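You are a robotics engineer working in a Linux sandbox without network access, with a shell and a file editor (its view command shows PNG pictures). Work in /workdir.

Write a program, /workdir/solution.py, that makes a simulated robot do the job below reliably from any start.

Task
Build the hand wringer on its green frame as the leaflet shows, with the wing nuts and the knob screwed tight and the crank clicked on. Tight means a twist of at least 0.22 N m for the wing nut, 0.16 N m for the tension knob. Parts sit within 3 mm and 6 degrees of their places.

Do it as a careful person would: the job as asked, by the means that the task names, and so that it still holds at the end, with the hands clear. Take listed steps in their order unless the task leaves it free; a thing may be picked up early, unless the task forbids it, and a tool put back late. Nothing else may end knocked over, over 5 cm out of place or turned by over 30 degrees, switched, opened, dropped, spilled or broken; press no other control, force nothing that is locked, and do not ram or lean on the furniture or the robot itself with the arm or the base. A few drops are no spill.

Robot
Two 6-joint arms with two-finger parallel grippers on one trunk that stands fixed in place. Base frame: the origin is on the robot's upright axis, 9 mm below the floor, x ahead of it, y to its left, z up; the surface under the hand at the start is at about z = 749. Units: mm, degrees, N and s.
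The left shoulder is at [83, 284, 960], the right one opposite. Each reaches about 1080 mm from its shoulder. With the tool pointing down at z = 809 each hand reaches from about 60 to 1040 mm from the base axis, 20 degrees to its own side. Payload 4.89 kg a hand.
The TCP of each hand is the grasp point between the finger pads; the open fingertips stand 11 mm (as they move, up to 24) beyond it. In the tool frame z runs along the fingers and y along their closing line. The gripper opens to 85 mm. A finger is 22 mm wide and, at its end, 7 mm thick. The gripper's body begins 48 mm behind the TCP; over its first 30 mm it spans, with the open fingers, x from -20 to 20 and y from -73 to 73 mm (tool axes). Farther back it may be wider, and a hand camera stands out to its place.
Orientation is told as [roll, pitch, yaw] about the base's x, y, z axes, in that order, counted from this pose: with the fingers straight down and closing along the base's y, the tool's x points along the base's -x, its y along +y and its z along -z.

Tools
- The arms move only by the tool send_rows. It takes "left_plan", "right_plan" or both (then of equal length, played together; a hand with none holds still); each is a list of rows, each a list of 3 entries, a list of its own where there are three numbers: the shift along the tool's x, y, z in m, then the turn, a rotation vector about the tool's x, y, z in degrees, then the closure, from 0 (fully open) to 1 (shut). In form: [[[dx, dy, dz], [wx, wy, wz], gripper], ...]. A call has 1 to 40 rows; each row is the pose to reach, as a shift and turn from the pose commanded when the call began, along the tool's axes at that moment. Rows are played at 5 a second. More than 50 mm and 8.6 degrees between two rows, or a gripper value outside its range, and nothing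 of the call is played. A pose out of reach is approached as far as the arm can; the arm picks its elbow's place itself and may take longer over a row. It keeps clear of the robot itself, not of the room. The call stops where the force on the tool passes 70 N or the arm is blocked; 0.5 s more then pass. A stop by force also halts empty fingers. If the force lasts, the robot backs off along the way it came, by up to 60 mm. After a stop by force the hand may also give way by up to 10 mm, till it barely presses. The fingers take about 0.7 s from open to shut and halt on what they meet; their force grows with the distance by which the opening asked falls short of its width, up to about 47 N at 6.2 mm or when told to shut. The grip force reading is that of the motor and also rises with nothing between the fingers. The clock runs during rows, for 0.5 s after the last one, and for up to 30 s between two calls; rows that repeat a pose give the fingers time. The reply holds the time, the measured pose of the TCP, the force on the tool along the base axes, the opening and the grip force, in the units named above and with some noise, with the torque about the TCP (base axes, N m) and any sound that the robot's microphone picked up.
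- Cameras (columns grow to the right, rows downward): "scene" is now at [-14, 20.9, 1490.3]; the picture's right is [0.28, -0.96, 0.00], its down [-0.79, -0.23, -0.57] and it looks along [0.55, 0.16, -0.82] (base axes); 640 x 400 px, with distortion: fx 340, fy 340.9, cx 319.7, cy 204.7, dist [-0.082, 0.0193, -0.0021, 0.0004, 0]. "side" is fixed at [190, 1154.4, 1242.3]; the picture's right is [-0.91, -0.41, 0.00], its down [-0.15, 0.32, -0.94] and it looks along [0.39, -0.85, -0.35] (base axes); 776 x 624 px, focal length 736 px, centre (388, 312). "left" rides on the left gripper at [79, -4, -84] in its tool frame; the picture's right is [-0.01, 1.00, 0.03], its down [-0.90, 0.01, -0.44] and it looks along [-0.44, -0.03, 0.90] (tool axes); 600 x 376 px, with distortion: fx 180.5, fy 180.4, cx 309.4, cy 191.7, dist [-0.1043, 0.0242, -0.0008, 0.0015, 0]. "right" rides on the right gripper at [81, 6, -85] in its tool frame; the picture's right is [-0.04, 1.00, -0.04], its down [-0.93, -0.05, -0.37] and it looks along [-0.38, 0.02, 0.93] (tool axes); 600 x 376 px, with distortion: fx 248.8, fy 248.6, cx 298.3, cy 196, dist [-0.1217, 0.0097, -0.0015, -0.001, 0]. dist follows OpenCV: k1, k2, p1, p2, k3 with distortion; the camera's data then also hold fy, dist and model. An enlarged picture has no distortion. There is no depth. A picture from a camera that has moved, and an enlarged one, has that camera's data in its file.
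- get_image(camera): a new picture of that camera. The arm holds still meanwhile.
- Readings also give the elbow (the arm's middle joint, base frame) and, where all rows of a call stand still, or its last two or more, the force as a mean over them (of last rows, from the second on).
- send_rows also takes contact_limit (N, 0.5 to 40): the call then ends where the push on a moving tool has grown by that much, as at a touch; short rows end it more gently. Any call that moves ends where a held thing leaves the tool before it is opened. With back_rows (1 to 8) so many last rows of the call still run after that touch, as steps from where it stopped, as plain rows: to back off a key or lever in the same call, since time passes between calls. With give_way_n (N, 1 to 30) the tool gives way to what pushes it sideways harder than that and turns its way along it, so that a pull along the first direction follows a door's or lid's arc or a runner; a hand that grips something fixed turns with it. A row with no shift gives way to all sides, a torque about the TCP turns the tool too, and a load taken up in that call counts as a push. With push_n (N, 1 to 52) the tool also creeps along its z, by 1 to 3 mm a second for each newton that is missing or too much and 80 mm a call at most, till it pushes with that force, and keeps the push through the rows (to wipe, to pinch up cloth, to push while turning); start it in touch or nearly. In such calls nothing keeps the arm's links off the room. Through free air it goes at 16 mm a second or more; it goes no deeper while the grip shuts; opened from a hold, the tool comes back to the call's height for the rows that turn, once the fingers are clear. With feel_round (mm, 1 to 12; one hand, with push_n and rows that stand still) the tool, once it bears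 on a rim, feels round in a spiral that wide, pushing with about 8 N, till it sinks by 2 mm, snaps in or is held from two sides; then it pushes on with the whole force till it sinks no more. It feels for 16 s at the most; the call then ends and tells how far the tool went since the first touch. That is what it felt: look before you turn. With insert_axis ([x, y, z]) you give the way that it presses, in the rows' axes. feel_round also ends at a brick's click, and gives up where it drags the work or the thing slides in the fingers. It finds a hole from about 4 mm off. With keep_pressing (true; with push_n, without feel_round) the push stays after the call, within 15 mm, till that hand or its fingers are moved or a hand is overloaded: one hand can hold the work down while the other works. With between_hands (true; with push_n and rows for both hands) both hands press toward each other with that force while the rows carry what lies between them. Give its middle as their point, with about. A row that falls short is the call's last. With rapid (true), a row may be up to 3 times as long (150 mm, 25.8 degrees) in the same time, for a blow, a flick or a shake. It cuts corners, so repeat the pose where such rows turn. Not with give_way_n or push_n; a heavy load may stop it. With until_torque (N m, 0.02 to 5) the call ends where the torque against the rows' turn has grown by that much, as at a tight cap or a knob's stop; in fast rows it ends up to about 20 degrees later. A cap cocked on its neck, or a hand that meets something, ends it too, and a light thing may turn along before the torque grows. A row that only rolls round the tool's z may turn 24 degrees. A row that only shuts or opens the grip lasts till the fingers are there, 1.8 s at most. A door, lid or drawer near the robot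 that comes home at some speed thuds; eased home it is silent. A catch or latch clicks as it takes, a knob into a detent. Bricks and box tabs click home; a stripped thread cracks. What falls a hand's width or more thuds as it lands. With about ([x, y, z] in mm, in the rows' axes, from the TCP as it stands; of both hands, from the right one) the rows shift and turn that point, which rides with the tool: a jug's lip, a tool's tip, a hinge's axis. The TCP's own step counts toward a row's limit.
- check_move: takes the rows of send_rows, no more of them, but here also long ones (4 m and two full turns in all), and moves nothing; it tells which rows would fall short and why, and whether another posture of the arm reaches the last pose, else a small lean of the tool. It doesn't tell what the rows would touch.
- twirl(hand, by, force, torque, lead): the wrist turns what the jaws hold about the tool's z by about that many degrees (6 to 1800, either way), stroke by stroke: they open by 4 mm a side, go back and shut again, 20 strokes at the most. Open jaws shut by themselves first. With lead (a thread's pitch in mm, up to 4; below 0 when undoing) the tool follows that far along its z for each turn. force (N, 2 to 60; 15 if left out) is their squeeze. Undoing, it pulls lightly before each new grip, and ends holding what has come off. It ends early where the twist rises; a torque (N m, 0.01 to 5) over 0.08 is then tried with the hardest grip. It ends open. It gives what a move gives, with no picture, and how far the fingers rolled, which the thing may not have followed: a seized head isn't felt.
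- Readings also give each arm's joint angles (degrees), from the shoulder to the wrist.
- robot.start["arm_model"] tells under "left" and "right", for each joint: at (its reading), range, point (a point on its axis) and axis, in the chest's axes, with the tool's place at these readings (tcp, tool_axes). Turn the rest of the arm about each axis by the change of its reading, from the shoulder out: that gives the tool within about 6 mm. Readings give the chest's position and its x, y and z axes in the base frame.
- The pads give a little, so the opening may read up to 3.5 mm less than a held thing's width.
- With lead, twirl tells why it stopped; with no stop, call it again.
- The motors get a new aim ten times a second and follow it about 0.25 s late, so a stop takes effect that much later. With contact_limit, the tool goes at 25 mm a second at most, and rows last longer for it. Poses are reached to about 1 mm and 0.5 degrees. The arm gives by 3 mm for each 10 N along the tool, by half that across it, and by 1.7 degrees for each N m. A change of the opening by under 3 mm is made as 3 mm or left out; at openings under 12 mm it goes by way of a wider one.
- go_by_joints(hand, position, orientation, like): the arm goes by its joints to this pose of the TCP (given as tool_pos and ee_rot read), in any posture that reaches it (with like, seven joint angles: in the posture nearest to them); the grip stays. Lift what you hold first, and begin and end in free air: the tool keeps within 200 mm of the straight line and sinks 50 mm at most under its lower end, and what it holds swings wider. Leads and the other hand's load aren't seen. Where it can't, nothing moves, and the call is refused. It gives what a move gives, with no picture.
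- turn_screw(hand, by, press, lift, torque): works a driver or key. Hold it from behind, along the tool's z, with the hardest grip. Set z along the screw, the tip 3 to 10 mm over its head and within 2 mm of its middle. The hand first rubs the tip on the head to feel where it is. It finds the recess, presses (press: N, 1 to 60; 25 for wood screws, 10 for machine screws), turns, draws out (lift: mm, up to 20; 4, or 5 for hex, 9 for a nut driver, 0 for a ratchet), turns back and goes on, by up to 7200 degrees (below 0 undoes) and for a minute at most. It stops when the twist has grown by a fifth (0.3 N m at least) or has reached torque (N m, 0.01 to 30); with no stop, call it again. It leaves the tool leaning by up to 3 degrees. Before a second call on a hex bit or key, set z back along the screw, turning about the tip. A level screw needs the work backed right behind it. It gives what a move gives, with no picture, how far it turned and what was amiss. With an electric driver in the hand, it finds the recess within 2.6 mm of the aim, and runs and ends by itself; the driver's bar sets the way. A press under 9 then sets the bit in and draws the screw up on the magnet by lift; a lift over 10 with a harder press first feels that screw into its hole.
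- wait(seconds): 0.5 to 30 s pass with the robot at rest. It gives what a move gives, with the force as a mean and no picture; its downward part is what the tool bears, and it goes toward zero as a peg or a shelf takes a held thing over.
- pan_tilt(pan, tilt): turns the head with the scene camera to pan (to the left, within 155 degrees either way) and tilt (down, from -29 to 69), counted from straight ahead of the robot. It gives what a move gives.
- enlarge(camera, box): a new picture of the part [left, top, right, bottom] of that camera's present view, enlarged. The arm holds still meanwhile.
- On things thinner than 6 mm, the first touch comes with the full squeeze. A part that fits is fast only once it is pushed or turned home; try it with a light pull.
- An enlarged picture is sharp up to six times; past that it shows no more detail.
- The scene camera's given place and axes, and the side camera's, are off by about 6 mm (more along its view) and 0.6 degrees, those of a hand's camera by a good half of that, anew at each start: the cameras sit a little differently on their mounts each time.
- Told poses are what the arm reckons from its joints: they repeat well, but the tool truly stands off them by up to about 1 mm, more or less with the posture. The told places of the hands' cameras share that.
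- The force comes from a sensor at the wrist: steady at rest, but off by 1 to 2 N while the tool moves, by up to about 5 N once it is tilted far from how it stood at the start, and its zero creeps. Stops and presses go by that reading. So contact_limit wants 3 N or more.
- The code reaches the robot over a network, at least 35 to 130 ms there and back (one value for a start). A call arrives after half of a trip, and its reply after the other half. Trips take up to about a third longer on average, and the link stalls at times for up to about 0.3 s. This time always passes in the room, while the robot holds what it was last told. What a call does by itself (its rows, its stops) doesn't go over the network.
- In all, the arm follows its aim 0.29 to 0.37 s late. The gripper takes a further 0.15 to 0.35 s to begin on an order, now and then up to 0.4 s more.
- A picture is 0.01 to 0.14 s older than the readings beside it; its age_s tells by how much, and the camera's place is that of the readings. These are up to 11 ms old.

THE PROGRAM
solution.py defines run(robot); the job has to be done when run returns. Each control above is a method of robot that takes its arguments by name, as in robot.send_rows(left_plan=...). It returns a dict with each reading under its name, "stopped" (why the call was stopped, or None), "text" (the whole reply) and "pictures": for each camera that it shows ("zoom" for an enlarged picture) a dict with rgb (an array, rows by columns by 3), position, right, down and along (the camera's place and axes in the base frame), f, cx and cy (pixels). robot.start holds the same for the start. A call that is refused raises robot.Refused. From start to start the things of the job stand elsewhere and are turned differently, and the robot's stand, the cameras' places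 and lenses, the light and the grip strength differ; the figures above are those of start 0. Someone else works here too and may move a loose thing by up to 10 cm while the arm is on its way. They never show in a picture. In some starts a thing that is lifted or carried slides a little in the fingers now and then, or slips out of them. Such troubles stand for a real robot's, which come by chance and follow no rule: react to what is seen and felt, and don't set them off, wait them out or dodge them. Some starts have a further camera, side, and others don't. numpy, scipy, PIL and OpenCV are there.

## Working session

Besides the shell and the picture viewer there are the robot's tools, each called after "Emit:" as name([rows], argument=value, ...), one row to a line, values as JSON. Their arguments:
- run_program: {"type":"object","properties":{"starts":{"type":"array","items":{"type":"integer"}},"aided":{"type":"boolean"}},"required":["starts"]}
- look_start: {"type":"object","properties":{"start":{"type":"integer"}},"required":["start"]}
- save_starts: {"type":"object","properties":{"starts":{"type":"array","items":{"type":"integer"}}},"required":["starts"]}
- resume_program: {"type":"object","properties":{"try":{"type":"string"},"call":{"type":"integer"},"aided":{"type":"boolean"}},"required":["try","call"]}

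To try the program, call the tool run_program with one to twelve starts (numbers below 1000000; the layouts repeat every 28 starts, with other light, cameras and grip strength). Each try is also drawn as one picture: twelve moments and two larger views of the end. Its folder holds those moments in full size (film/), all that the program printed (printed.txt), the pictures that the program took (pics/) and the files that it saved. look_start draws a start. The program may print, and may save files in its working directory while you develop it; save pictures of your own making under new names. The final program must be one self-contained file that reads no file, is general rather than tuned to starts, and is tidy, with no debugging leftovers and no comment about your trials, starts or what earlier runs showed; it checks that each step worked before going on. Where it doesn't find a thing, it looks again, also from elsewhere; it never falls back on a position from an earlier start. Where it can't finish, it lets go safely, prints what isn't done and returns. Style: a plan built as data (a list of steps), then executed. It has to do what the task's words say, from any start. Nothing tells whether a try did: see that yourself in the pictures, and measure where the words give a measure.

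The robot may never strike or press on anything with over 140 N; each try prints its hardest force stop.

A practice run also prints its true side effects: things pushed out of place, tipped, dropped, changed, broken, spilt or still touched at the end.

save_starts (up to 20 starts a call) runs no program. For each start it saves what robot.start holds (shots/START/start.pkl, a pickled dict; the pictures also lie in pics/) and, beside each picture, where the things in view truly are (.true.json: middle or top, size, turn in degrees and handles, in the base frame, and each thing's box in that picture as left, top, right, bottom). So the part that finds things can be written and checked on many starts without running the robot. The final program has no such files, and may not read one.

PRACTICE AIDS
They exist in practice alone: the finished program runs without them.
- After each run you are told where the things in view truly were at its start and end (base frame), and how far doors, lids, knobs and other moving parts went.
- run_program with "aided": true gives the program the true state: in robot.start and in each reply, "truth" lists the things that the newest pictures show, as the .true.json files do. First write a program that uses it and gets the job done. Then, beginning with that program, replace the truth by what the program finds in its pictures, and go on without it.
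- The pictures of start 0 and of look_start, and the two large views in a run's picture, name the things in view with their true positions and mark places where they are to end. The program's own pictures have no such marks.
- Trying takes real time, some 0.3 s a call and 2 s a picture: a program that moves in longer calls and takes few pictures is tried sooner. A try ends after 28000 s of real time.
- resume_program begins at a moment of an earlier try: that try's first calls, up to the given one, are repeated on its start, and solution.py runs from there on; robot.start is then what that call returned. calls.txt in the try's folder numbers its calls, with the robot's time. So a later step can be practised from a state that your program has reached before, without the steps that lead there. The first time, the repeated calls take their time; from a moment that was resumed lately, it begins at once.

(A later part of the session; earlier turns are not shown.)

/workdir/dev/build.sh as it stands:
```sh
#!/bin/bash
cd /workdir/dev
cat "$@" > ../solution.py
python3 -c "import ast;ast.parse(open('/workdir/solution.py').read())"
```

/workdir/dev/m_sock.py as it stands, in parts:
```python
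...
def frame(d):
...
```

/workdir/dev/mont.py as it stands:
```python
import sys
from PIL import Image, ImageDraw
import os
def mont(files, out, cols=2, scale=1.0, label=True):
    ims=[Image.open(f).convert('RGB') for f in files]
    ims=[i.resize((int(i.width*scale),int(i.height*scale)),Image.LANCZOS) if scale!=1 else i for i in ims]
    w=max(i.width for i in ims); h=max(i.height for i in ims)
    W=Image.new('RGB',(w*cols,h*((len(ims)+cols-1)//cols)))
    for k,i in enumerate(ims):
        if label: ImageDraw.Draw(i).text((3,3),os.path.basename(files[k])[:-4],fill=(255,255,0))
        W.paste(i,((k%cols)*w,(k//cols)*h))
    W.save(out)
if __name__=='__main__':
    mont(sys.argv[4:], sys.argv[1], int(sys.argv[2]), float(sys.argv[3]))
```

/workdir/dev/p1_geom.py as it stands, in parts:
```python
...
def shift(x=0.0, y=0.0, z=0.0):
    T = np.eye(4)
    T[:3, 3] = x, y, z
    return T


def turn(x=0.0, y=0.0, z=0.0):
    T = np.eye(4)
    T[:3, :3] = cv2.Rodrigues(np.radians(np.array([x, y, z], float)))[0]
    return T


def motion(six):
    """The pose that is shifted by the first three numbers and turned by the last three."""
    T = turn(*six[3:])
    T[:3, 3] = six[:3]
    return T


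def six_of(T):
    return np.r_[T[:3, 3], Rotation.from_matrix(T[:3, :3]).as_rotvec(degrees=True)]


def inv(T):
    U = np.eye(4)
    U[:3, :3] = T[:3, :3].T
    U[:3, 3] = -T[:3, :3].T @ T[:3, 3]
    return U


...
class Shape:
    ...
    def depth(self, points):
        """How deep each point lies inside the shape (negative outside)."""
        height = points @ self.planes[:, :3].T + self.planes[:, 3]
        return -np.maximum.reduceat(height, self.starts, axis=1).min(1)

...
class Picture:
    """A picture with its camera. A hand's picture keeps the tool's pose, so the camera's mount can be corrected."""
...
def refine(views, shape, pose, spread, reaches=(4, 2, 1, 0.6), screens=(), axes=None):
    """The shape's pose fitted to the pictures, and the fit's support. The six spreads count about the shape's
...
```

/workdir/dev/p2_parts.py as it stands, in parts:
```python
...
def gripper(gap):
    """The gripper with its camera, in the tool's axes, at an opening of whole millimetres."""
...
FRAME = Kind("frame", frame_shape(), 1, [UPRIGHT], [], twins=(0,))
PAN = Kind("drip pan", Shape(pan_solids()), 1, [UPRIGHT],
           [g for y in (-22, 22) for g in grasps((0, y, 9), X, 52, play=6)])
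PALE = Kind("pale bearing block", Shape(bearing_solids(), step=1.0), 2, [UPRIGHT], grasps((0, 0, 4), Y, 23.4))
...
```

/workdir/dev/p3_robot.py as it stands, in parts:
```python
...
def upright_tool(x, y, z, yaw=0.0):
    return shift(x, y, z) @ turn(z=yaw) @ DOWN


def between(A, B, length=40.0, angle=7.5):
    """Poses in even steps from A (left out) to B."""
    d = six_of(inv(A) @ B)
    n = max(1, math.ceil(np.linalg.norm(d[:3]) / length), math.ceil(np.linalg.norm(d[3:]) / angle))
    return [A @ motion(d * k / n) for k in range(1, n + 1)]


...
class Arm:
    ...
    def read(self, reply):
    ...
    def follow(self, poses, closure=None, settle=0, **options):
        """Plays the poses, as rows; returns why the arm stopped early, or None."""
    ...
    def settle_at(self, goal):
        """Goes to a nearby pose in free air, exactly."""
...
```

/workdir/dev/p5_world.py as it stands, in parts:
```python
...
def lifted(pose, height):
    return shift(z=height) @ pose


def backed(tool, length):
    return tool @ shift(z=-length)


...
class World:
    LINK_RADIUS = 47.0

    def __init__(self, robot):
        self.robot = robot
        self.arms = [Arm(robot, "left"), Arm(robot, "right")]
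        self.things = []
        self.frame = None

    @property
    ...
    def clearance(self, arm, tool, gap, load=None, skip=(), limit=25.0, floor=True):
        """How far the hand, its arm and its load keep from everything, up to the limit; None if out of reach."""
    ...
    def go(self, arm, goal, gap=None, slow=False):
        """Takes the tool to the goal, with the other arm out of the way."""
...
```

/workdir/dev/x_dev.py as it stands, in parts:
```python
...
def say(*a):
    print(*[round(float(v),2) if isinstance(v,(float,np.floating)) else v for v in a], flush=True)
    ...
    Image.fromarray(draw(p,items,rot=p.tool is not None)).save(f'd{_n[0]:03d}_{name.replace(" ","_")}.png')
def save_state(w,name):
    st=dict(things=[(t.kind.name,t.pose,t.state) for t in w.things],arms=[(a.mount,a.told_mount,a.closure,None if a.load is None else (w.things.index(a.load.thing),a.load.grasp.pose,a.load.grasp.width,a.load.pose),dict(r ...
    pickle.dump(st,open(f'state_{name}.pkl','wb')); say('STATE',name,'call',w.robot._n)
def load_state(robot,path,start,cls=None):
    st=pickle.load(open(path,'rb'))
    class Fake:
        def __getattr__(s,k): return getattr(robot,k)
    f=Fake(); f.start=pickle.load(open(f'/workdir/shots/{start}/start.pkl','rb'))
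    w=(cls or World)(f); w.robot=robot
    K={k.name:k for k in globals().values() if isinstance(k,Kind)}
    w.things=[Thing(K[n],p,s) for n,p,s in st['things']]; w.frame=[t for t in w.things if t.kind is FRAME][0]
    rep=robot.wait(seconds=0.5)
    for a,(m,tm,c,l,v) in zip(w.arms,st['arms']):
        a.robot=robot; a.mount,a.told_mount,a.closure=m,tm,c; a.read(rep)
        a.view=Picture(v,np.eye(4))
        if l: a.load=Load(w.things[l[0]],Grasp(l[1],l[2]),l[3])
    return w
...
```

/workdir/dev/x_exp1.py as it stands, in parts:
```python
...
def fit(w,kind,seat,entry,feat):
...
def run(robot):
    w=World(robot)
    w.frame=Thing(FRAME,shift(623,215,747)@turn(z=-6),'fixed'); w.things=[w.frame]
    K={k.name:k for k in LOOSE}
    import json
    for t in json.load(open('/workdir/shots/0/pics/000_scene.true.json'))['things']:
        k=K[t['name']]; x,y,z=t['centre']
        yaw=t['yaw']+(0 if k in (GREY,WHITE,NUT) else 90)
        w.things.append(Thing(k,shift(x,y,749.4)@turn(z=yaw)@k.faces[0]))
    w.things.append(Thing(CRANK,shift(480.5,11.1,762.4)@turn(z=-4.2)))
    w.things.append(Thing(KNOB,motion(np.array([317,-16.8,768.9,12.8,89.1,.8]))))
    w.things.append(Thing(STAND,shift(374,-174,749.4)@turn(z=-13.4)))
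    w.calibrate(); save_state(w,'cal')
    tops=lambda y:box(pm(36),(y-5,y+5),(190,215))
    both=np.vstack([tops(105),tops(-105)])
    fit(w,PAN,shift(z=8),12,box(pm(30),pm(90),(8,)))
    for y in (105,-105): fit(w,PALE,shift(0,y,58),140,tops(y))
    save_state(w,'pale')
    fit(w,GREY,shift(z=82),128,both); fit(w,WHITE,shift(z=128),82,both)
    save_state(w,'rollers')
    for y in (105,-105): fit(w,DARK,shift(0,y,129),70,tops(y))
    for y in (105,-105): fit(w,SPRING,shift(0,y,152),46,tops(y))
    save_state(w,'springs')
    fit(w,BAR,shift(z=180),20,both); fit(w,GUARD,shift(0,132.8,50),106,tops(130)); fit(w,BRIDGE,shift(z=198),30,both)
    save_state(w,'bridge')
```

```bash
cd /workdir/dev; cat ../runs/008_start0/pics/006_zoom.json; cat > t_cal.py <<'EOF'
import json
exec(open('p1_geom.py').read()+open('p2_parts.py').read())
from PIL import Image
d=json.load(open('../runs/008_start0/pics/006_zoom.json')); d['rgb']=np.array(Image.open('../runs/008_start0/pics/006_zoom.png'))[:,:,:3]
p=Picture(d)
g=gripper(85)
print(g.depth(np.array([[79,-4,-84.]])))
pose,su=refine([p],FRAME.shape,shift(623,215,747)@turn(z=-6),(8,8,8,.3,.3,2),(10,7,4,2,1))
print(six_of(pose),su)
EOF
python3 t_cal.py
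```

```text
{"position": [833.2, 271.9, 1187.3], "right": [0.1851, -0.9824, -0.0255], "down": [-0.6998, -0.15, 0.6984], "along": [-0.6899, -0.1114, -0.7153], "f": 523.0, "cx": 265.0, "cy": 305.3, "age_s": 0.029}[4.97892]
[ 6.19888799e+02  2.19408772e+02  7.52913471e+02  7.39172245e-02
  2.52335717e-01 -6.61933669e+00] 0.8152087685245792
```

Emit:
run_program(starts=[0])

```text
start 0: the program crashed; ended at 65 s after 34 calls; force stops 0; side effects: wj wr pan is still touched; picture: runs/009_start0/film.png
truly, at the start (base frame, mm): drip pan middle [509.0, 210.0, 760.0], turned -100.0 degrees; pale bearing block middle [497.0, 344.0, 761.0], turned -136.0 degrees; dark bearing block middle [507.0, 478.0, 766.0], turned 172.0 degrees; coil spring middle [351.0, 46.0, 763.0], turned -152.0 degrees; feed board middle [596.0, -159.0, 755.0], turned -10.0 degrees; pale bearing block middle [546.0, 84.0, 761.0], turned 33.0 degrees; dark bearing block middle [657.0, -34.0, 766.0], turned 129.0 degrees; coil spring middle [432.0, 54.0, 763.0], turned -59.0 degrees; feed board middle [526.0, -272.0, 755.0], turned 21.0 degrees; grey roller middle [727.0, 588.0, 780.0], turned 103.0 degrees; white roller middle [699.0, 664.0, 780.0], turned 103.0 degrees; pressure bar middle [812.0, 331.0, 755.0], turned 156.0 degrees; top bridge middle [398.0, 227.0, 759.0], turned -95.0 degrees; gear guard middle [552.0, 415.0, 803.0], turned -83.0 degrees; wing nut middle [448.0, -109.0, 758.0], turned -13.0 degrees; wing nut middle [327.0, -303.0, 758.0], turned 42.0 degrees
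truly, at the end (base frame, mm): drip pan middle [507.0, 210.0, 810.0], turned -100.0 degrees; pale bearing block middle [497.0, 344.0, 761.0], turned -136.0 degrees; dark bearing block middle [507.0, 478.0, 766.0], turned 172.0 degrees; coil spring middle [351.0, 46.0, 763.0], turned -152.0 degrees; feed board middle [596.0, -159.0, 755.0], turned -10.0 degrees; pale bearing block middle [546.0, 84.0, 761.0], turned 33.0 degrees; dark bearing block middle [657.0, -34.0, 766.0], turned 129.0 degrees; coil spring middle [432.0, 54.0, 763.0], turned -59.0 degrees; feed board middle [526.0, -272.0, 755.0], turned 21.0 degrees; grey roller middle [727.0, 588.0, 780.0], turned 103.0 degrees; white roller middle [699.0, 664.0, 780.0], turned 103.0 degrees; pressure bar middle [812.0, 331.0, 755.0], turned 156.0 degrees; top bridge middle [398.0, 227.0, 759.0], turned -95.0 degrees; gear guard middle [552.0, 415.0, 803.0], turned -83.0 degrees; wing nut middle [448.0, -109.0, 758.0], turned -13.0 degrees; wing nut middle [327.0, -303.0, 758.0], turned 42.0 degrees
frame view left 0.81 [619.57 219.33 752.85   0.08   0.28  -6.61]
frame view left 0.86 [620.97 216.47 752.5   -0.24   0.08  -6.55]
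frame view left 0.85 [619.52 216.91 752.05  -0.12  -0.    -6.63]
frame view left 0.87 [620.28 219.99 753.15   0.2    0.07  -6.56]
frame view right 0.87 [621.24 215.54 749.97  -0.18  -0.1   -6.95]
frame view right 0.92 [618.48 215.93 750.45  -0.3    0.1   -6.82]
frame view right 0.9 [617.51 218.67 750.35  -0.16   0.38  -6.83]
calibrated [ 2.89 -0.1  -1.51  0.27 -0.37 -2.06  2.93  0.09  0.19  0.08 -2.04 -1.41  2.24 -0.31  0.28 -0.08] [0.05 0.04 0.18 0.1  0.41 0.25 0.2  0.03 0.07 0.08 0.5  0.38 0.23 0.05 0.08 0.08] 0.86 [620.36 218.22 748.85   0.     0.    -6.55]
STATE cal call 26
== drip pan right release at 0.0
pick drip pan right support 0.51 [-0.95 -0.66 -0.31 -0.01  0.   -0.37]
 at grasp None [-0.32  0.68  0.   -0.1   0.19 -0.17] [-0.3 -0.2 -0.3]
 gap 52.1 52 46.8 [-0.6  0.6 -0.2]
 lifted 52.1 [-0.5  0.3 -1.5] [-0.01 -0.07 -0.02]
Traceback (most recent call last):
  File "solution.py", line 936, in run
    fit(w,PAN,shift(z=8),12,box(pm(30),pm(90),(8,)))
    ~~~^^^^^^^^^^^^^^^^^^^^^^^^^^^^^^^^^^^^^^^^^^^^^
  File "solution.py", line 907, in fit
    w.go(arm,lifted(w.frame.pose@seat,entry+12)@inv(arm.load.pose)); arm.follow([arm.pose])
    ~~~~^^^^^^^^^^^^^^^^^^^^^^^^^^^^^^^^^^^^^^^^^^^^^^^^^^^^^^^^^^^
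  File "solution.py", line 755, in go
    raise Trouble("no clear way for the %s arm" % arm.name)
<run_path>.Trouble: no clear way for the right arm
```

```bash
cd /workdir/dev; python3 - <<'EOF'
s=open('x_dev.py').read()
s=s.replace("def save_state(w,name):","""class Counted:
    '''counts calls, so that a moment can be named to resume_program'''
    def __init__(s,robot,n=0): s._r=robot; s._n=n; s.start=robot.start; s.Refused=robot.Refused
    def __getattr__(s,k):
        f=getattr(s._r,k)
        def call(**a):
            s._n+=1
            return f(**a)
        return call
def save_state(w,name):""")
s=s.replace("    st=pickle.load(open(path,'rb'))\n","    st=pickle.load(open(path,'rb')); robot=Counted(robot,st['n'])\n")
open('x_dev.py','w').write(s)
s=open('x_exp1.py').read()
s=s.replace("w=World(robot)","w=World(Counted(robot))")
s=s.replace("fit(w,PAN,shift(z=8),12,","fit(w,PAN,shift(z=8),76,")
s=s.replace("    w.go(arm,lifted(w.frame.pose@seat,entry+12)@inv(arm.load.pose)); arm.follow([arm.pose])\n",
"""    for h in range(12,200,20):
        try: w.go(arm,lifted(w.frame.pose@seat,entry+h)@inv(arm.load.pose)); break
        except Trouble as e:
            if 'clear way' not in str(e): raise
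    arm.settle_at(lifted(w.frame.pose@seat,entry+12)@inv(arm.load.pose))
""")
open('x_exp1.py','w').write(s)
EOF
./build.sh p1_geom.py p2_parts.py p3_robot.py p5_world.py x_dev.py x_exp1.py
```

```text
(no output)
```

Emit:
run_program(starts=[0])

```text
start 0: the program crashed; ended at 87 s after 48 calls; force stops 0; side effects: none; picture: runs/010_start0/film.png
truly, at the start (base frame, mm): drip pan middle [509.0, 210.0, 760.0], turned -100.0 degrees; pale bearing block middle [497.0, 344.0, 761.0], turned -136.0 degrees; dark bearing block middle [507.0, 478.0, 766.0], turned 172.0 degrees; coil spring middle [351.0, 46.0, 763.0], turned -152.0 degrees; feed board middle [596.0, -159.0, 755.0], turned -10.0 degrees; pale bearing block middle [546.0, 84.0, 761.0], turned 33.0 degrees; dark bearing block middle [657.0, -34.0, 766.0], turned 129.0 degrees; coil spring middle [432.0, 54.0, 763.0], turned -59.0 degrees; feed board middle [526.0, -272.0, 755.0], turned 21.0 degrees; grey roller middle [727.0, 588.0, 780.0], turned 103.0 degrees; white roller middle [699.0, 664.0, 780.0], turned 103.0 degrees; pressure bar middle [812.0, 331.0, 755.0], turned 156.0 degrees; top bridge middle [398.0, 227.0, 759.0], turned -95.0 degrees; gear guard middle [552.0, 415.0, 803.0], turned -83.0 degrees; wing nut middle [448.0, -109.0, 758.0], turned -13.0 degrees; wing nut middle [327.0, -303.0, 758.0], turned 42.0 degrees
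truly, at the end (base frame, mm): drip pan middle [621.0, 220.0, 771.0], turned -96.0 degrees; pale bearing block middle [497.0, 344.0, 761.0], turned -136.0 degrees; dark bearing block middle [507.0, 478.0, 766.0], turned 172.0 degrees; coil spring middle [351.0, 46.0, 763.0], turned -152.0 degrees; feed board middle [596.0, -159.0, 755.0], turned -10.0 degrees; pale bearing block middle [546.0, 84.0, 761.0], turned 33.0 degrees; dark bearing block middle [657.0, -34.0, 766.0], turned 129.0 degrees; coil spring middle [432.0, 54.0, 763.0], turned -59.0 degrees; feed board middle [526.0, -272.0, 755.0], turned 21.0 degrees; grey roller middle [727.0, 588.0, 780.0], turned 103.0 degrees; white roller middle [699.0, 664.0, 780.0], turned 103.0 degrees; pressure bar middle [812.0, 331.0, 755.0], turned 156.0 degrees; top bridge middle [398.0, 227.0, 759.0], turned -95.0 degrees; gear guard middle [552.0, 415.0, 803.0], turned -83.0 degrees; wing nut middle [448.0, -109.0, 758.0], turned -13.0 degrees; wing nut middle [327.0, -303.0, 758.0], turned 42.0 degrees
 219.67 753.     0.09   0.28  -6.61]
frame view left 0.86 [620.88 216.55 752.56  -0.24   0.08  -6.52]
frame view left 0.86 [619.42 216.9  751.99  -0.12  -0.01  -6.65]
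frame view left 0.87 [620.35 220.02 753.19   0.18   0.07  -6.55]
frame view right 0.88 [621.18 215.77 749.77  -0.18  -0.11  -6.96]
frame view right 0.94 [618.37 215.96 750.28  -0.31   0.1   -6.81]
frame view right 0.89 [617.2  218.7  750.56  -0.14   0.38  -6.84]
calibrated [ 3.12  0.03 -1.78  0.31 -0.31 -2.07  3.03  0.09  0.2   0.08 -2.12 -1.51  2.43 -0.32  0.31 -0.12] [0.05 0.04 0.18 0.1  0.42 0.25 0.2  0.03 0.07 0.08 0.5  0.39 0.23 0.05 0.08 0.08] 0.87 [620.3  218.36 748.78   0.     0.    -6.52]
STATE cal call 25
== drip pan right release at 0.0
pick drip pan right support 0.51 [-0.82 -0.52 -0.22 -0.01  0.   -0.32]
 at grasp None [-0.26 -0.21 -0.01 -0.1  -0.01 -0.32] [-0.8  0.4 -0.4]
 gap 52.1 52 47.1 [-1.1  1.   0.9]
 lifted 52.1 [-1.3 -0.1 -1.6] [ 0.04 -0.19 -0.01]
 inhand 0.61 [ 0.41  0.09  0.53 -0.92  0.45  0.05] frame 0.9 [ 0.12 -0.51  0.09 -0.    0.01 -0.  ]
 hover [ 1.24  0.26 -0.09 -0.12  0.05  0.12] [-0.4 -0.1 -1.8]
 down 66 None [ -0.7   -0.93 -65.67  -0.12   0.05   0.12] [-0.5  0.  -0.5] [ 0.03 -0.08  0.  ]
 down 4.0 None [-1.14 -0.87 -5.76  0.38  0.04 -0.28] [-0.8  0.2 -1.2] [ 0.   -0.11  0.  ]
 down -1.5 None [-1.58 -1.23 -5.95  0.58 -0.46 -0.27] [-0.7 -0.5 -0.8] [ 0.1  -0.1   0.01]
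 open 60.0 
hardest press of base, trunk or arm so far: 38 N
 seated 0.85 [-1.65  0.64  4.17  1.85  5.03  0.51]
NO WAY pale bearing block
NO WAY pale bearing block
STATE pale call 48
== grey roller left release at 0.0
Traceback (most recent call last):
  File "solution.py", line 952, in run
    fit(w,GREY,shift(z=82),128,both); fit(w,WHITE,shift(z=128),82,both)
    ~~~^^^^^^^^^^^^^^^^^^^^^^^^^^^^^
  File "solution.py", line 914, in fit
    pick(w,arm,thing,g)
    ~~~~^^^^^^^^^^^^^^^
  File "solution.py", line 874, in pick
    w.go(arm,backed(thing.pose@g.pose,back),g.opening); arm.follow([arm.pose])
    ~~~~^^^^^^^^^^^^^^^^^^^^^^^^^^^^^^^^^^^^^^^^^^^^^^
  File "solution.py", line 751, in go
    self.go(other, None)
    ~~~~~~~^^^^^^^^^^^^^
  File "solution.py", line 755, in go
    raise Trouble("no clear way for the %s arm" % arm.name)
<run_path>.Trouble: no clear way for the right arm
```

```bash
cd /workdir; ls runs/010_start0; python3 dev/mont.py /tmp/m.png 2 1 runs/010_start0/d0*.png runs/010_start0/film/$(ls runs/010_start0/film | tail -1)
```

```text
calls.txt
d001_pick_drip_pan.png
d002_hover_drip_pan.png
d003_seated_drip_pan.png
film
film.png
pics
printed.txt
solution.py
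state_cal.pkl
state_pale.pkl
```

View /tmp/m.png

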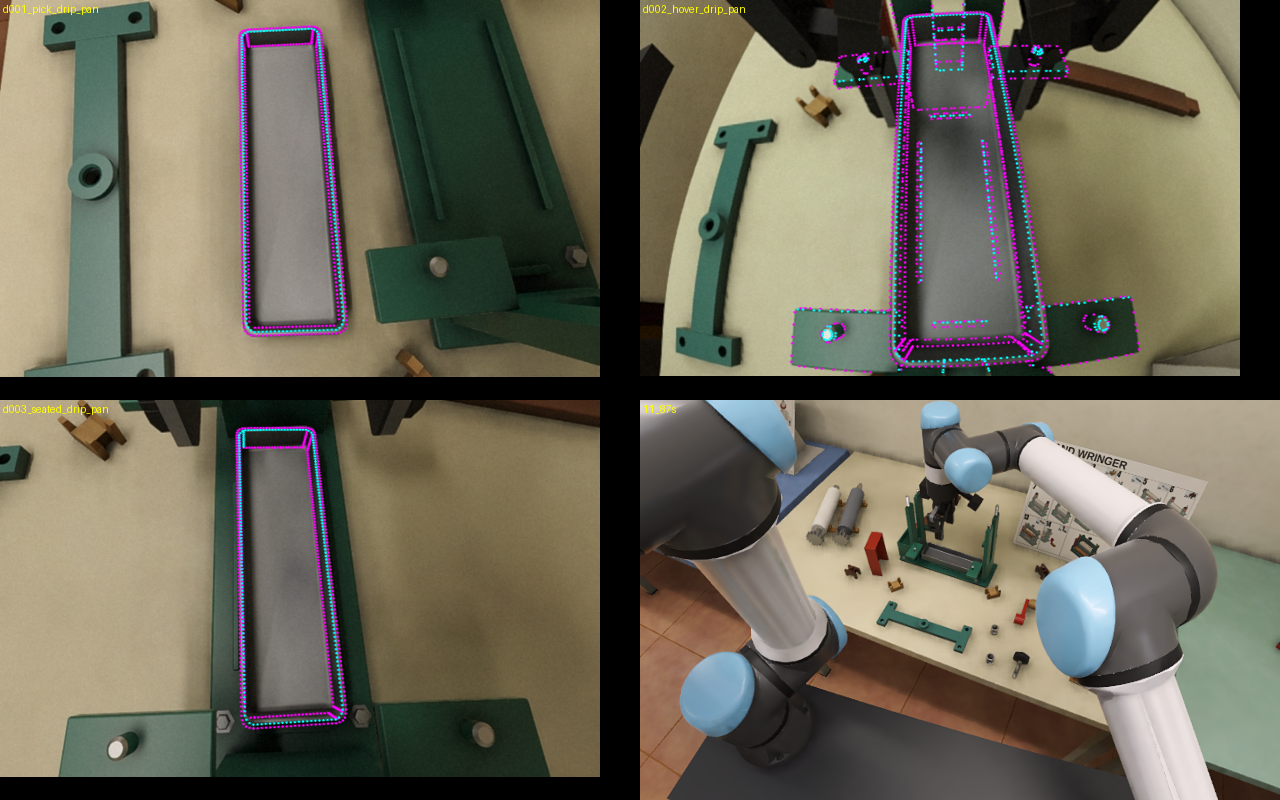

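View /workdir/runs/010_start0/film.png

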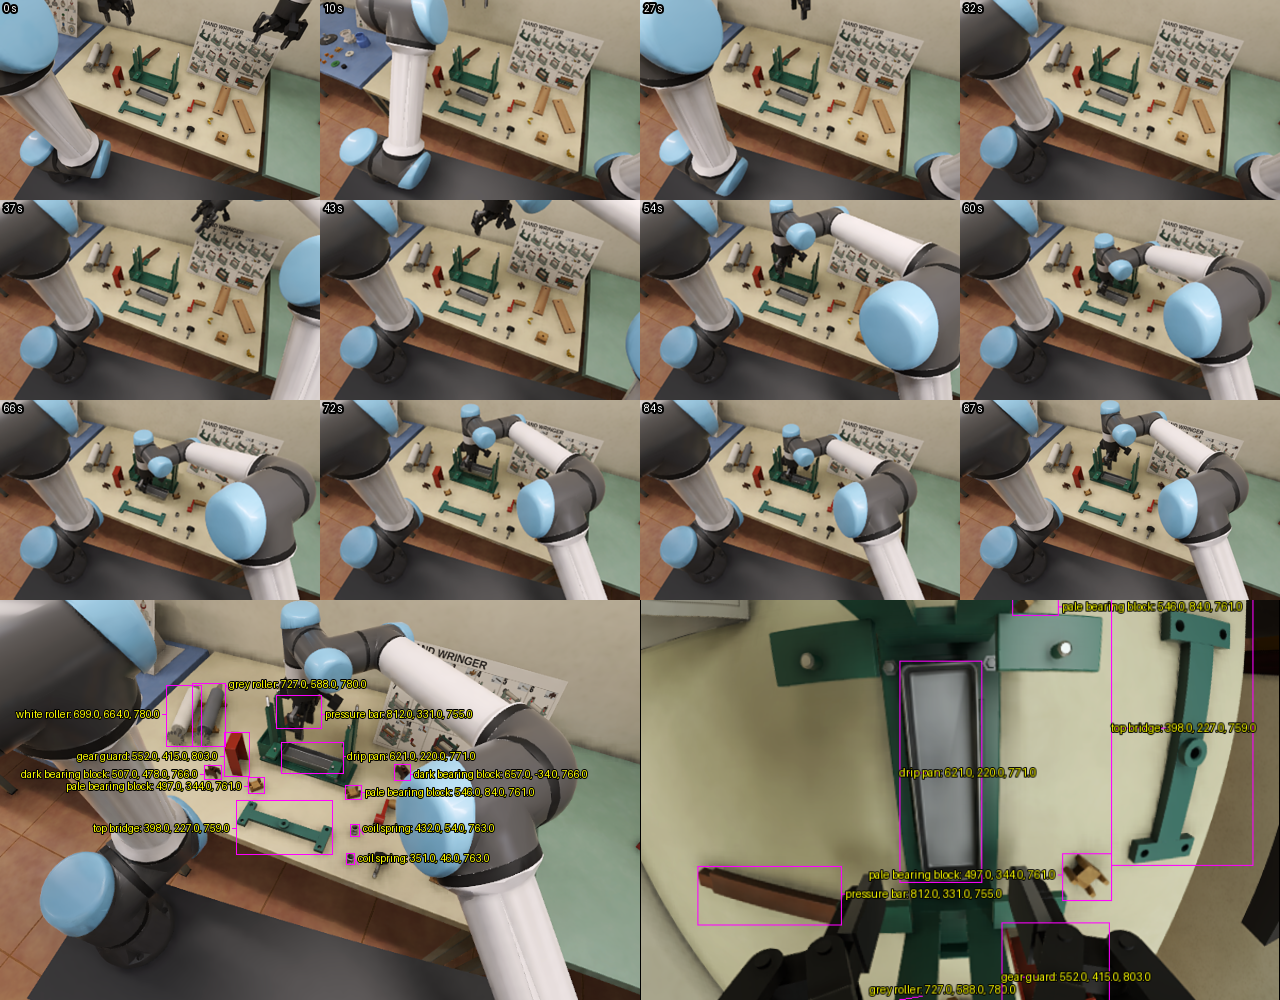

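```bash
cd /workdir; ls runs/010_start0/film; cat runs/010_start0/calls.txt | tail -24 | tr '\n' ';'; python3 - <<'EOF'
from PIL import Image
import glob
f=sorted(glob.glob('/workdir/runs/010_start0/film/*'))
im=Image.open([x for x in f if '84s' in x][0]); print(im.size)
im.crop((230,20,560,230)).resize((1320,840),Image.BICUBIC).save('/tmp/m.png')
import pickle
s=pickle.load(open('/workdir/shots/0/start.pkl','rb'))
print(s['arm_model']['right']); print(s['text'] if 'text' in s else s.keys())
EOF
```

```text
00_0s.png
01_10s.png
02_27s.png
03_32s.png
04_37s.png
05_43s.png
06_54s.png
07_60s.png
08_66s.png
09_72s.png
10_84s.png
11_87s.png
25 48.3 s send_rows;26 54.4 s send_rows;27 55.3 s send_rows;28 55.4 s enlarge;29 57.9 s send_rows;30 59.0 s send_rows;31 60.1 s send_rows;32 62.2 s send_rows;33 64.4 s send_rows;34 65.7 s send_rows;35 69.4 s send_rows;36 70.7 s send_rows;37 71.8 s send_rows;38 72.9 s send_rows;39 72.9 s get_image;40 74.2 s send_rows;41 75.3 s send_rows;42 76.4 s send_rows;43 78.7 s send_rows;44 82.6 s send_rows;45 84.3 s send_rows;46 85.6 s send_rows;47 87.3 s send_rows;48 87.4 s enlarge;(640, 400)
{'at': [8.3, 5.69, 0.0, 83.96, 89.66, 90.01, 8.28], 'range': [[-170.0, 170.0], [-95.0, 112.0], [0.0, 0.0], [2.0, 164.0], [-66.0, 273.0], [-170.0, 170.0], [-175.0, 175.0]], 'point': [[60.0, -420.0, 0.0], [40.1, -283.4, 0.0], [40.1, -283.4, 0.0], [100.7, -407.0, 422.9], [488.6, -350.4, 425.2], [470.3, -224.7, 425.2], [569.2, -210.3, 325.2]], 'axis': [[0.0, 0.0, 1.0], [-0.1443, 0.9895, 0.0], [0.0, 0.0, 0.0], [-0.1443, 0.9895, 0.0], [0.1443, -0.9895, 0.0], [-0.9895, -0.1443, 0.0], [0.0, -0.0002, -1.0]], 'slides': [False, False, False, False, False, False, False], 'tcp': [569.2, -210.4, 183.2], 'tool_axes': [[-1.0, -0.0003, 0.0], [-0.0003, 1.0, -0.0002], [0.0, -0.0002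, -1.0]]}
clock: 0.0
left_tool_pos: [600.3, 375.4, 1108.0]
left_ee_rot: [0.0, 0.0, 0.0]
left_contact_force: [0.0, 0.0, 0.0]
left_wrist_torque: [0.0, 0.0, 0.0]
left_finger_gap: 85.1
left_finger_force: 0.1
left_joint angles: [-9.6, 4.7, 0.0, 90.2, 94.9, 90.0, -9.6]
left_elbow: [95.1, 419.0, 1384.1]
right_tool_pos: [569.3, -210.4, 1143.2]
right_ee_rot: [0.0, 0.0, 0.0]
right_contact_force: [0.0, 0.0, 0.0]
right_wrist_torque: [0.0, 0.0, 0.0]
right_finger_gap: 85.1
right_finger_force: 0.1
right_joint angles: [8.3, 5.7, 0.0, 84.0, 89.7, 90.0, 8.3]
right_elbow: [100.9, -407.0, 1383.0]
chest position: [-0.2, 0.1, 960.0]
chest axes: [[1.0, 0.0, 0.0], [0.0, 1.0, 0.0], [0.0, 0.0, 1.0]]
head pan, tilt: [16.2, 55.4]
```

View /tmp/m.png

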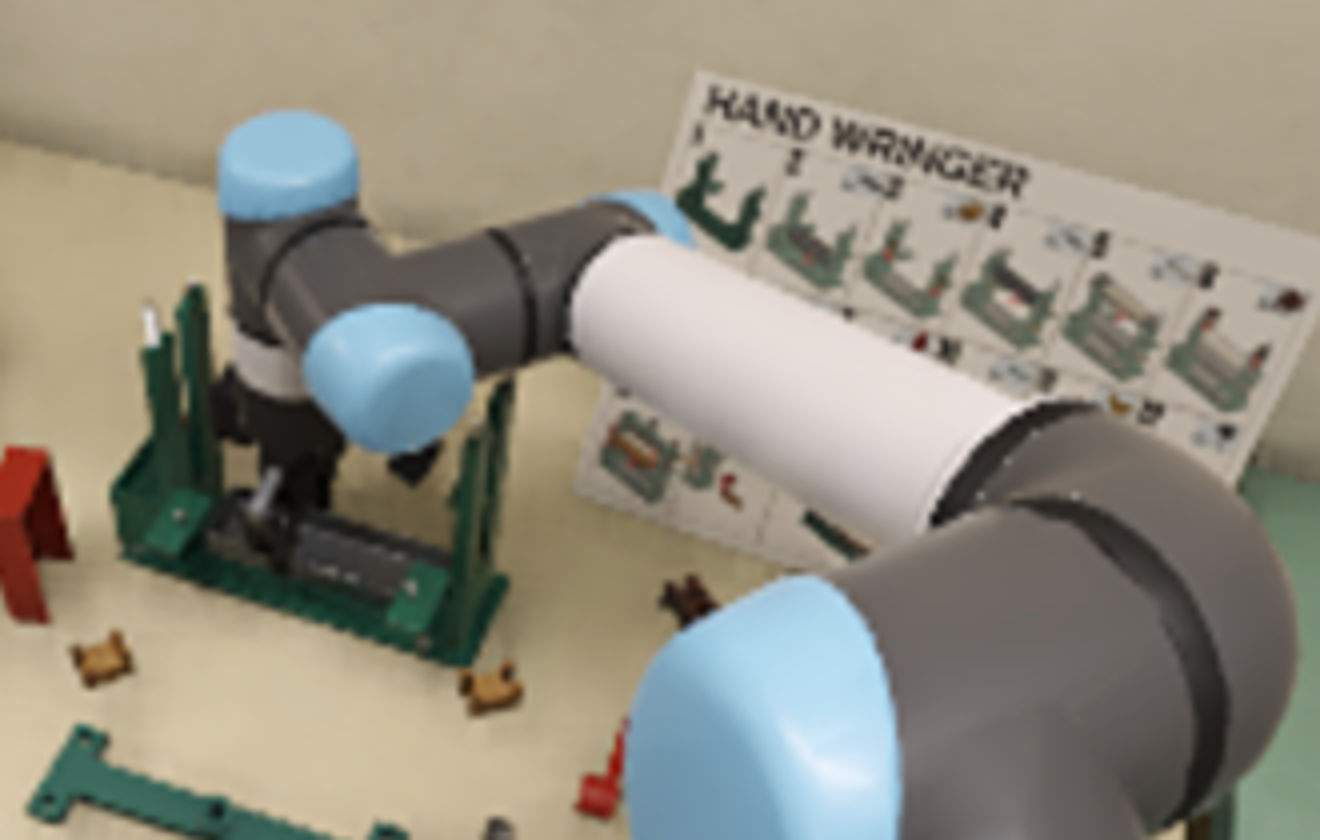

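```bash
cd /workdir/dev; sed -i 's/LINK_RADIUS = 47.0/LINK_RADIUS = 62.0/' p5_world.py; cat > t_plan.py <<'EOF'
exec(''.join(open(f).read() for f in ('p1_geom.py','p2_parts.py','p3_robot.py','p5_world.py','x_dev.py')))
class R:
    Refused=Exception
    def __init__(s,n): s.start=pickle.load(open(f'/workdir/shots/{n}/start.pkl','rb'))
    def wait(s,**k): return s.start
w=load_state(R(0),'/workdir/runs/010_start0/state_cal.pkl',0)
for thing in [t for t in w.things if t.kind is PALE]:
  for arm in w.arms:
    for g in PALE.holds:
        T=thing.pose@g.pose
        print(arm.name,[w.clearance(arm,backed(T,k),g.opening,skip=[thing],floor=False,limit=10) for k in (0,30,90,170)])
for arm in w.arms:
    for g in PALE.holds:
      for y in (105,-105):
        S=w.frame.pose@shift(0,y,58)
        print(arm.name,y,np.array([w.clearance(arm,lifted(S,h)@g.pose,31,limit=10) or -99 for h in range(180,30,-10)]))
EOF
python3 t_plan.py
```

```text
left [np.float64(0.8508468822710835), np.float64(2.7119165343614267), 10, 10]
left [np.float64(0.8508468822710835), np.float64(2.7119165343614196), 10, 10]
right [np.float64(0.8508468822710835), np.float64(2.7119165343614267), 10, 10]
right [np.float64(0.8508468822710835), np.float64(2.7119165343614196), 10, 10]
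left [np.float64(-12.497619944796327), np.float64(-5.427497745072744), np.float64(-5.427497745072751), np.float64(6.342997184187425)]
left [np.float64(-12.497619944796327), np.float64(-5.427497745072765), np.float64(-5.427497745072772), np.float64(6.342997184187425)]
right [np.float64(-12.556127294441346), np.float64(-5.427497745072744), np.float64(-5.427497745072751), np.float64(6.342997184187425)]
right [np.float64(-12.556127294441346), np.float64(-5.427497745072765), np.float64(-5.427497745072772), np.float64(6.342997184187425)]
left 105 [ 10.    10.    10.    10.    10.    10.    10.    10.     9.83   8.48   4.8   -0.02  -4.84  -9.66 -14.48]
left -105 [ 10.    10.    10.    10.    10.    10.    10.    10.     9.83   8.48   5.06   0.25  -4.57  -9.39 -14.21]
left 105 [ 10.    10.    10.    10.    10.    10.    10.    10.     9.83   8.48   4.8   -0.02  -4.84  -9.66 -14.48]
left -105 [ 10.    10.    10.    10.    10.    10.    10.    10.     9.83   8.48   5.06   0.25  -4.57  -9.39 -14.21]
right 105 [-99 -99 -99 -99 -99 -99 -99 -99 -99 -99 -99 -99 -99 -99 -99]
right -105 [ 10.    10.    10.    10.    10.    10.    10.    10.     9.83   8.48   5.06   0.25  -4.57  -9.39 -14.21]
right 105 [-99 -99 -99 -99 -99 -99 -99 -99 -99 -99 -99 -99 -99 -99 -99]
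right -105 [ 10.    10.    10.    10.    10.    10.    10.    10.     9.83   8.48   5.06   0.25  -4.57  -9.39 -14.21]
```

```bash
cd /workdir/dev; cat > x_servo.py <<'EOF'
def run(robot):
    w=load_state(robot,'/workdir/runs/010_start0/state_cal.pkl',0)
    for arm,goal in ((w.arms[1],upright_tool(600,100,w.table+330,-90)),(w.arms[0],upright_tool(620,300,w.table+330,0))):
        w.go(arm,goal)
        def rows(ds,**k):
            arm.read(w.robot.send_rows(**{arm.name+'_plan':[[[v/1000 for v in d[:3]],list(d[3:]),0] for d in ds]},**k))
            say(arm.name,len(ds),np.array(ds[-1],float),'->',six_of(inv(goal)@arm.pose))
        say('arrive',six_of(inv(goal)@arm.pose))
        z=[0]*6
        rows([z]);rows([z]*3);rows([z]*10)
        for k in range(4): rows([[.3,0,0,0,0,0]]*2)
        for k in range(4): rows([[-.3,0,0,0,0,0]]*2)
        for k in range(3): rows([[0,1,0,0,0,0]]*2)
        rows([[0,-3,0,0,0,0]]*2)
        for k in range(2): rows([[0,0,0,.3,0,0]]*2)
        rows([[0,0,0,-.6,0,0]]*2)
        for k in range(3): rows([[0,0,2*i,0,0,0] for i in range(1,6)],contact_limit=6)
        rows([z]*3)
        rows([[0,0,-30,0,0,0]]); rows([z]*3)
    say(arm.reply['text'])
EOF
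./build.sh p1_geom.py p2_parts.py p3_robot.py p5_world.py x_dev.py x_servo.py
```

```text
(no output)
```

Emit:
resume_program(try="010_start0", call=25)

```text
start 0: the program ran to its end; ended at 123 s after 52 calls; force stops 0; side effects: none; picture: runs/011_start0/film.png
truly, at the start (base frame, mm): drip pan middle [509.0, 210.0, 760.0], turned -100.0 degrees; pale bearing block middle [497.0, 344.0, 761.0], turned -136.0 degrees; dark bearing block middle [507.0, 478.0, 766.0], turned 172.0 degrees; coil spring middle [351.0, 46.0, 763.0], turned -152.0 degrees; feed board middle [596.0, -159.0, 755.0], turned -10.0 degrees; pale bearing block middle [546.0, 84.0, 761.0], turned 33.0 degrees; dark bearing block middle [657.0, -34.0, 766.0], turned 129.0 degrees; coil spring middle [432.0, 54.0, 763.0], turned -59.0 degrees; feed board middle [526.0, -272.0, 755.0], turned 21.0 degrees; grey roller middle [727.0, 588.0, 780.0], turned 103.0 degrees; white roller middle [699.0, 664.0, 780.0], turned 103.0 degrees; pressure bar middle [812.0, 331.0, 755.0], turned 156.0 degrees; top bridge middle [398.0, 227.0, 759.0], turned -95.0 degrees; gear guard middle [552.0, 415.0, 803.0], turned -83.0 degrees; wing nut middle [448.0, -109.0, 758.0], turned -13.0 degrees; wing nut middle [327.0, -303.0, 758.0], turned 42.0 degrees
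truly, at the end (base frame, mm): drip pan middle [509.0, 210.0, 760.0], turned -100.0 degrees; pale bearing block middle [497.0, 344.0, 761.0], turned -136.0 degrees; dark bearing block middle [507.0, 478.0, 766.0], turned 172.0 degrees; coil spring middle [351.0, 46.0, 763.0], turned -152.0 degrees; feed board middle [596.0, -159.0, 755.0], turned -10.0 degrees; pale bearing block middle [546.0, 84.0, 761.0], turned 33.0 degrees; dark bearing block middle [657.0, -34.0, 766.0], turned 129.0 degrees; coil spring middle [432.0, 54.0, 763.0], turned -59.0 degrees; feed board middle [526.0, -272.0, 755.0], turned 21.0 degrees; grey roller middle [727.0, 588.0, 780.0], turned 103.0 degrees; white roller middle [699.0, 664.0, 780.0], turned 103.0 degrees; pressure bar middle [812.0, 331.0, 755.0], turned 156.0 degrees; top bridge middle [398.0, 227.0, 759.0], turned -95.0 degrees; gear guard middle [552.0, 415.0, 803.0], turned -83.0 degrees; wing nut middle [448.0, -109.0, 758.0], turned -13.0 degrees; wing nut middle [327.0, -303.0, 758.0], turned 42.0 degrees

left 10 [0. 0. 0. 0. 0. 0.] -> [-1.    0.8   0.88  0.    0.2  -0.2 ]
left 2 [0.3 0.  0.  0.  0.  0. ] -> [-1.    0.8   0.88  0.    0.2  -0.2 ]
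left 2 [0.3 0.  0.  0.  0.  0. ] -> [-0.1   1.1   0.88  0.    0.2  -0.2 ]
left 2 [0.3 0.  0.  0.  0.  0. ] -> [-0.1   1.    0.98  0.    0.2  -0.2 ]
left 2 [0.3 0.  0.  0.  0.  0. ] -> [-0.1   1.    0.88  0.    0.2  -0.2 ]
left 2 [-0.3  0.   0.   0.   0.   0. ] -> [-0.1   1.    0.88  0.    0.2  -0.2 ]
left 2 [-0.3  0.   0.   0.   0.   0. ] -> [-0.1   1.    0.88  0.    0.2  -0.2 ]
left 2 [-0.3  0.   0.   0.   0.   0. ] -> [-0.1   1.    0.88  0.    0.2  -0.2 ]
left 2 [-0.3  0.   0.   0.   0.   0. ] -> [-1.1   1.3   0.88  0.    0.2  -0.2 ]
left 2 [0. 1. 0. 0. 0. 0.] -> [-0.7   2.3   1.08  0.    0.2  -0.2 ]
left 2 [0. 1. 0. 0. 0. 0.] -> [-0.3   3.1   1.28  0.    0.2  -0.2 ]
left 2 [0. 1. 0. 0. 0. 0.] -> [-0.2   4.2   0.98  0.    0.2  -0.2 ]
left 2 [ 0. -3.  0.  0.  0.  0.] -> [-1.1   1.    1.08  0.    0.2  -0.2 ]
left 2 [0.  0.  0.  0.3 0.  0. ] -> [-1.1   1.    1.08  0.    0.2  -0.2 ]
left 2 [0.  0.  0.  0.3 0.  0. ] -> [-1.1   1.1   1.18  0.5   0.1  -0.2 ]
left 2 [ 0.   0.   0.  -0.6  0.   0. ] -> [-1.1   1.    0.98  0.    0.2  -0.2 ]
left 5 [ 0.  0. 10.  0.  0.  0.] -> [-1.1   1.2  10.88  0.    0.2  -0.2 ]
left 5 [ 0.  0. 10.  0.  0.  0.] -> [-0.8   1.3  21.08  0.    0.2  -0.2 ]
left 5 [ 0.  0. 10.  0.  0.  0.] -> [-0.8   1.2  30.88  0.    0.2  -0.2 ]
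left 3 [0. 0. 0. 0. 0. 0.] -> [-0.8   1.2  30.78  0.    0.2  -0.2 ]
left 1 [  0.   0. -30.   0.   0.   0.] -> [-1.2   1.1   0.88  0.    0.2  -0.2 ]
left 3 [0. 0. 0. 0. 0. 0.] -> [-1.2   1.1   1.08  0.    0.2  -0.2 ]
clock: 123.3
left_tool_pos: [621.2, 301.1, 1077.7]
left_ee_rot: [0.0, 0.2, 0.2]
left_contact_force: [-0.6, -0.4, -0.2]
left_mean force: [-0.33, -0.63, -0.12]
left_wrist_torque: [0.08, -0.09, 0.01]
left_finger_gap: 85.1
left_finger_force: 0.0
left_joint angles: [-1.5, 9.6, 0.0, 89.0, 98.4, 90.0, -1.3]
left_elbow: [131.1, 414.9, 1378.9]
right_tool_pos: [329.4, -739.4, 1131.2]
right_ee_rot: [-0.1, -0.2, -45.0]
right_contact_force: [-0.9, 0.3, -0.5]
right_mean force: [-1.04, 0.46, -0.56]
right_wrist_torque: [-0.04, -0.14, 0.0]
right_finger_gap: 85.1
right_finger_force: 0.0
right_joint angles: [-68.5, -13.2, 0.0, 103.3, 90.4, 90.0, -23.6]
right_elbow: [31.1, -327.1, 1374.0]
left joints allow a turn about the tool's z of: [170.0, -170.0]
chest position: [-0.2, 0.1, 960.0]
chest axes: [[1.0, 0.0, 0.0], [0.0, 1.0, 0.0], [0.0, 0.0, 1.0]]
head pan, tilt: [16.2, 55.4]
```

```bash
cd /workdir; head -30 runs/011_start0/printed.txt
```

```text
arrive [ 0.   -0.4  -0.12  0.1   0.2  -0.  ]
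right 1 [0. 0. 0. 0. 0. 0.] -> [ 0.   -0.4   0.08  0.1   0.2  -0.  ]
right 3 [0. 0. 0. 0. 0. 0.] -> [ 0.   -0.3   0.08  0.1   0.2  -0.  ]
right 10 [0. 0. 0. 0. 0. 0.] -> [ 0.   -0.3   0.08  0.1   0.2  -0.  ]
right 2 [0.3 0.  0.  0.  0.  0. ] -> [ 0.   -0.3   0.08  0.1   0.2  -0.  ]
right 2 [0.3 0.  0.  0.  0.  0. ] -> [ 0.7  -0.5   0.08  0.1   0.2  -0.  ]
right 2 [0.3 0.  0.  0.  0.  0. ] -> [ 0.7  -0.5   0.08  0.1   0.2  -0.  ]
right 2 [0.3 0.  0.  0.  0.  0. ] -> [ 0.7  -0.5   0.08  0.1   0.2  -0.  ]
right 2 [-0.3  0.   0.   0.   0.   0. ] -> [ 0.7  -0.5   0.08  0.1   0.2  -0.  ]
right 2 [-0.3  0.   0.   0.   0.   0. ] -> [ 0.7  -0.5   0.08  0.1   0.2  -0.  ]
right 2 [-0.3  0.   0.   0.   0.   0. ] -> [ 0.7  -0.5   0.08  0.1   0.2  -0.  ]
right 2 [-0.3  0.   0.   0.   0.   0. ] -> [-0.2  -0.1   0.18  0.1   0.2  -0.  ]
right 2 [0. 1. 0. 0. 0. 0.] -> [ 0.3   0.9   0.08  0.1   0.2  -0.  ]
right 2 [0. 1. 0. 0. 0. 0.] -> [ 0.5   1.7   0.08  0.1   0.2  -0.  ]
right 2 [0. 1. 0. 0. 0. 0.] -> [-0.4   3.1  -0.02  0.1   0.2  -0.  ]
right 2 [ 0. -3.  0.  0.  0.  0.] -> [-0.1  -0.5   0.08  0.1   0.2  -0.  ]
right 2 [0.  0.  0.  0.3 0.  0. ] -> [ 0.   -0.2   0.18  0.5   0.1  -0.  ]
right 2 [0.  0.  0.  0.3 0.  0. ] -> [-0.1  -0.3   0.08  0.5   0.1  -0.  ]
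right 2 [ 0.   0.   0.  -0.6  0.   0. ] -> [-0.1  -0.5   0.08  0.1   0.2  -0.  ]
right 5 [ 0.  0. 10.  0.  0.  0.] -> [-0.1  -0.3   9.88  0.1   0.2  -0.  ]
right 5 [ 0.  0. 10.  0.  0.  0.] -> [-0.1  -0.2  19.98  0.1   0.2  -0.  ]
right 5 [ 0.  0. 10.  0.  0.  0.] -> [-0.4  -0.4  29.98  0.1   0.2  -0.  ]
right 3 [0. 0. 0. 0. 0. 0.] -> [-0.5  -0.4  29.88  0.1   0.2  -0.  ]
right 1 [  0.   0. -30.   0.   0.   0.] -> [-0.3  -0.2   0.18  0.1   0.2  -0.  ]
right 3 [0. 0. 0. 0. 0. 0.] -> [-0.2  -0.1   0.18  0.1   0.2  -0.  ]
arrive [-1.1   0.4   0.88  0.    0.2  -0.2 ]
left 1 [0. 0. 0. 0. 0. 0.] -> [-1.    0.8   0.88  0.    0.2  -0.2 ]
left 3 [0. 0. 0. 0. 0. 0.] -> [-1.    0.8   0.88  0.    0.2  -0.2 ]
left 10 [0. 0. 0. 0. 0. 0.] -> [-1.    0.8   0.88  0.    0.2  -0.2 ]
left 2 [0.3 0.  0.  0.  0.  0. ] -> [-1.    0.8   0.88  0.    0.2  -0.2 ]
```

```bash
cd /workdir/dev; cat > x_servo.py <<'EOF'
def run(robot):
    w=World(robot); rng=np.random.default_rng(1)
    arm=w.arms[1]; cmd=[arm.pose.copy()]
    def mv(goal,name,l=40,a=7.5,settle=0,**k):
        P=between(cmd[0],goal,l,a)+[goal]*settle
        rows=[[list(d[:3]/1000),list(d[3:]),0] for d in [six_of(inv(cmd[0])@p) for p in P]]
        st=arm.read(robot.send_rows(right_plan=rows,**k))['stopped']
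        cmd[0]=goal
        if st: cmd[0]=arm.pose.copy()
        say(name,six_of(inv(cmd[0])@arm.pose),st or '',arm.force if st else '')
    for k in range(3):
        G=upright_tool(500+60*k,-150+100*k,1080,rng.uniform(-90,90))
        mv(G,'long'); mv(G,'stay')
        for j in range(3): G=G@shift(z=5); mv(G,'down5',2,contact_limit=6)
        for j in range(4): G=G@motion(np.r_[rng.normal(0,.7,3),rng.normal(0,.3,3)]); mv(G,'small',settle=1)
        for j in range(3): mv(G@shift(z=-4),'  back'); mv(G,'again',2)
    G=upright_tool(700,-130,900,0); mv(G,'long'); mv(upright_tool(700,-130,790,0),'low')
    for k in range(2):
        mv(cmd[0]@shift(z=40),'touch',2,contact_limit=6); G=cmd[0]; say(G[:3,3])
        mv(G,'stay'); mv(G@shift(z=-10),'up'); mv(G@shift(z=-20),'up')
EOF
./build.sh p1_geom.py p2_parts.py p3_robot.py p5_world.py x_dev.py x_servo.py
```

```text
(no output)
```

Emit:
resume_program(try="010_start0", call=0)

```text
refused: call: 1 to 48 in that try
```

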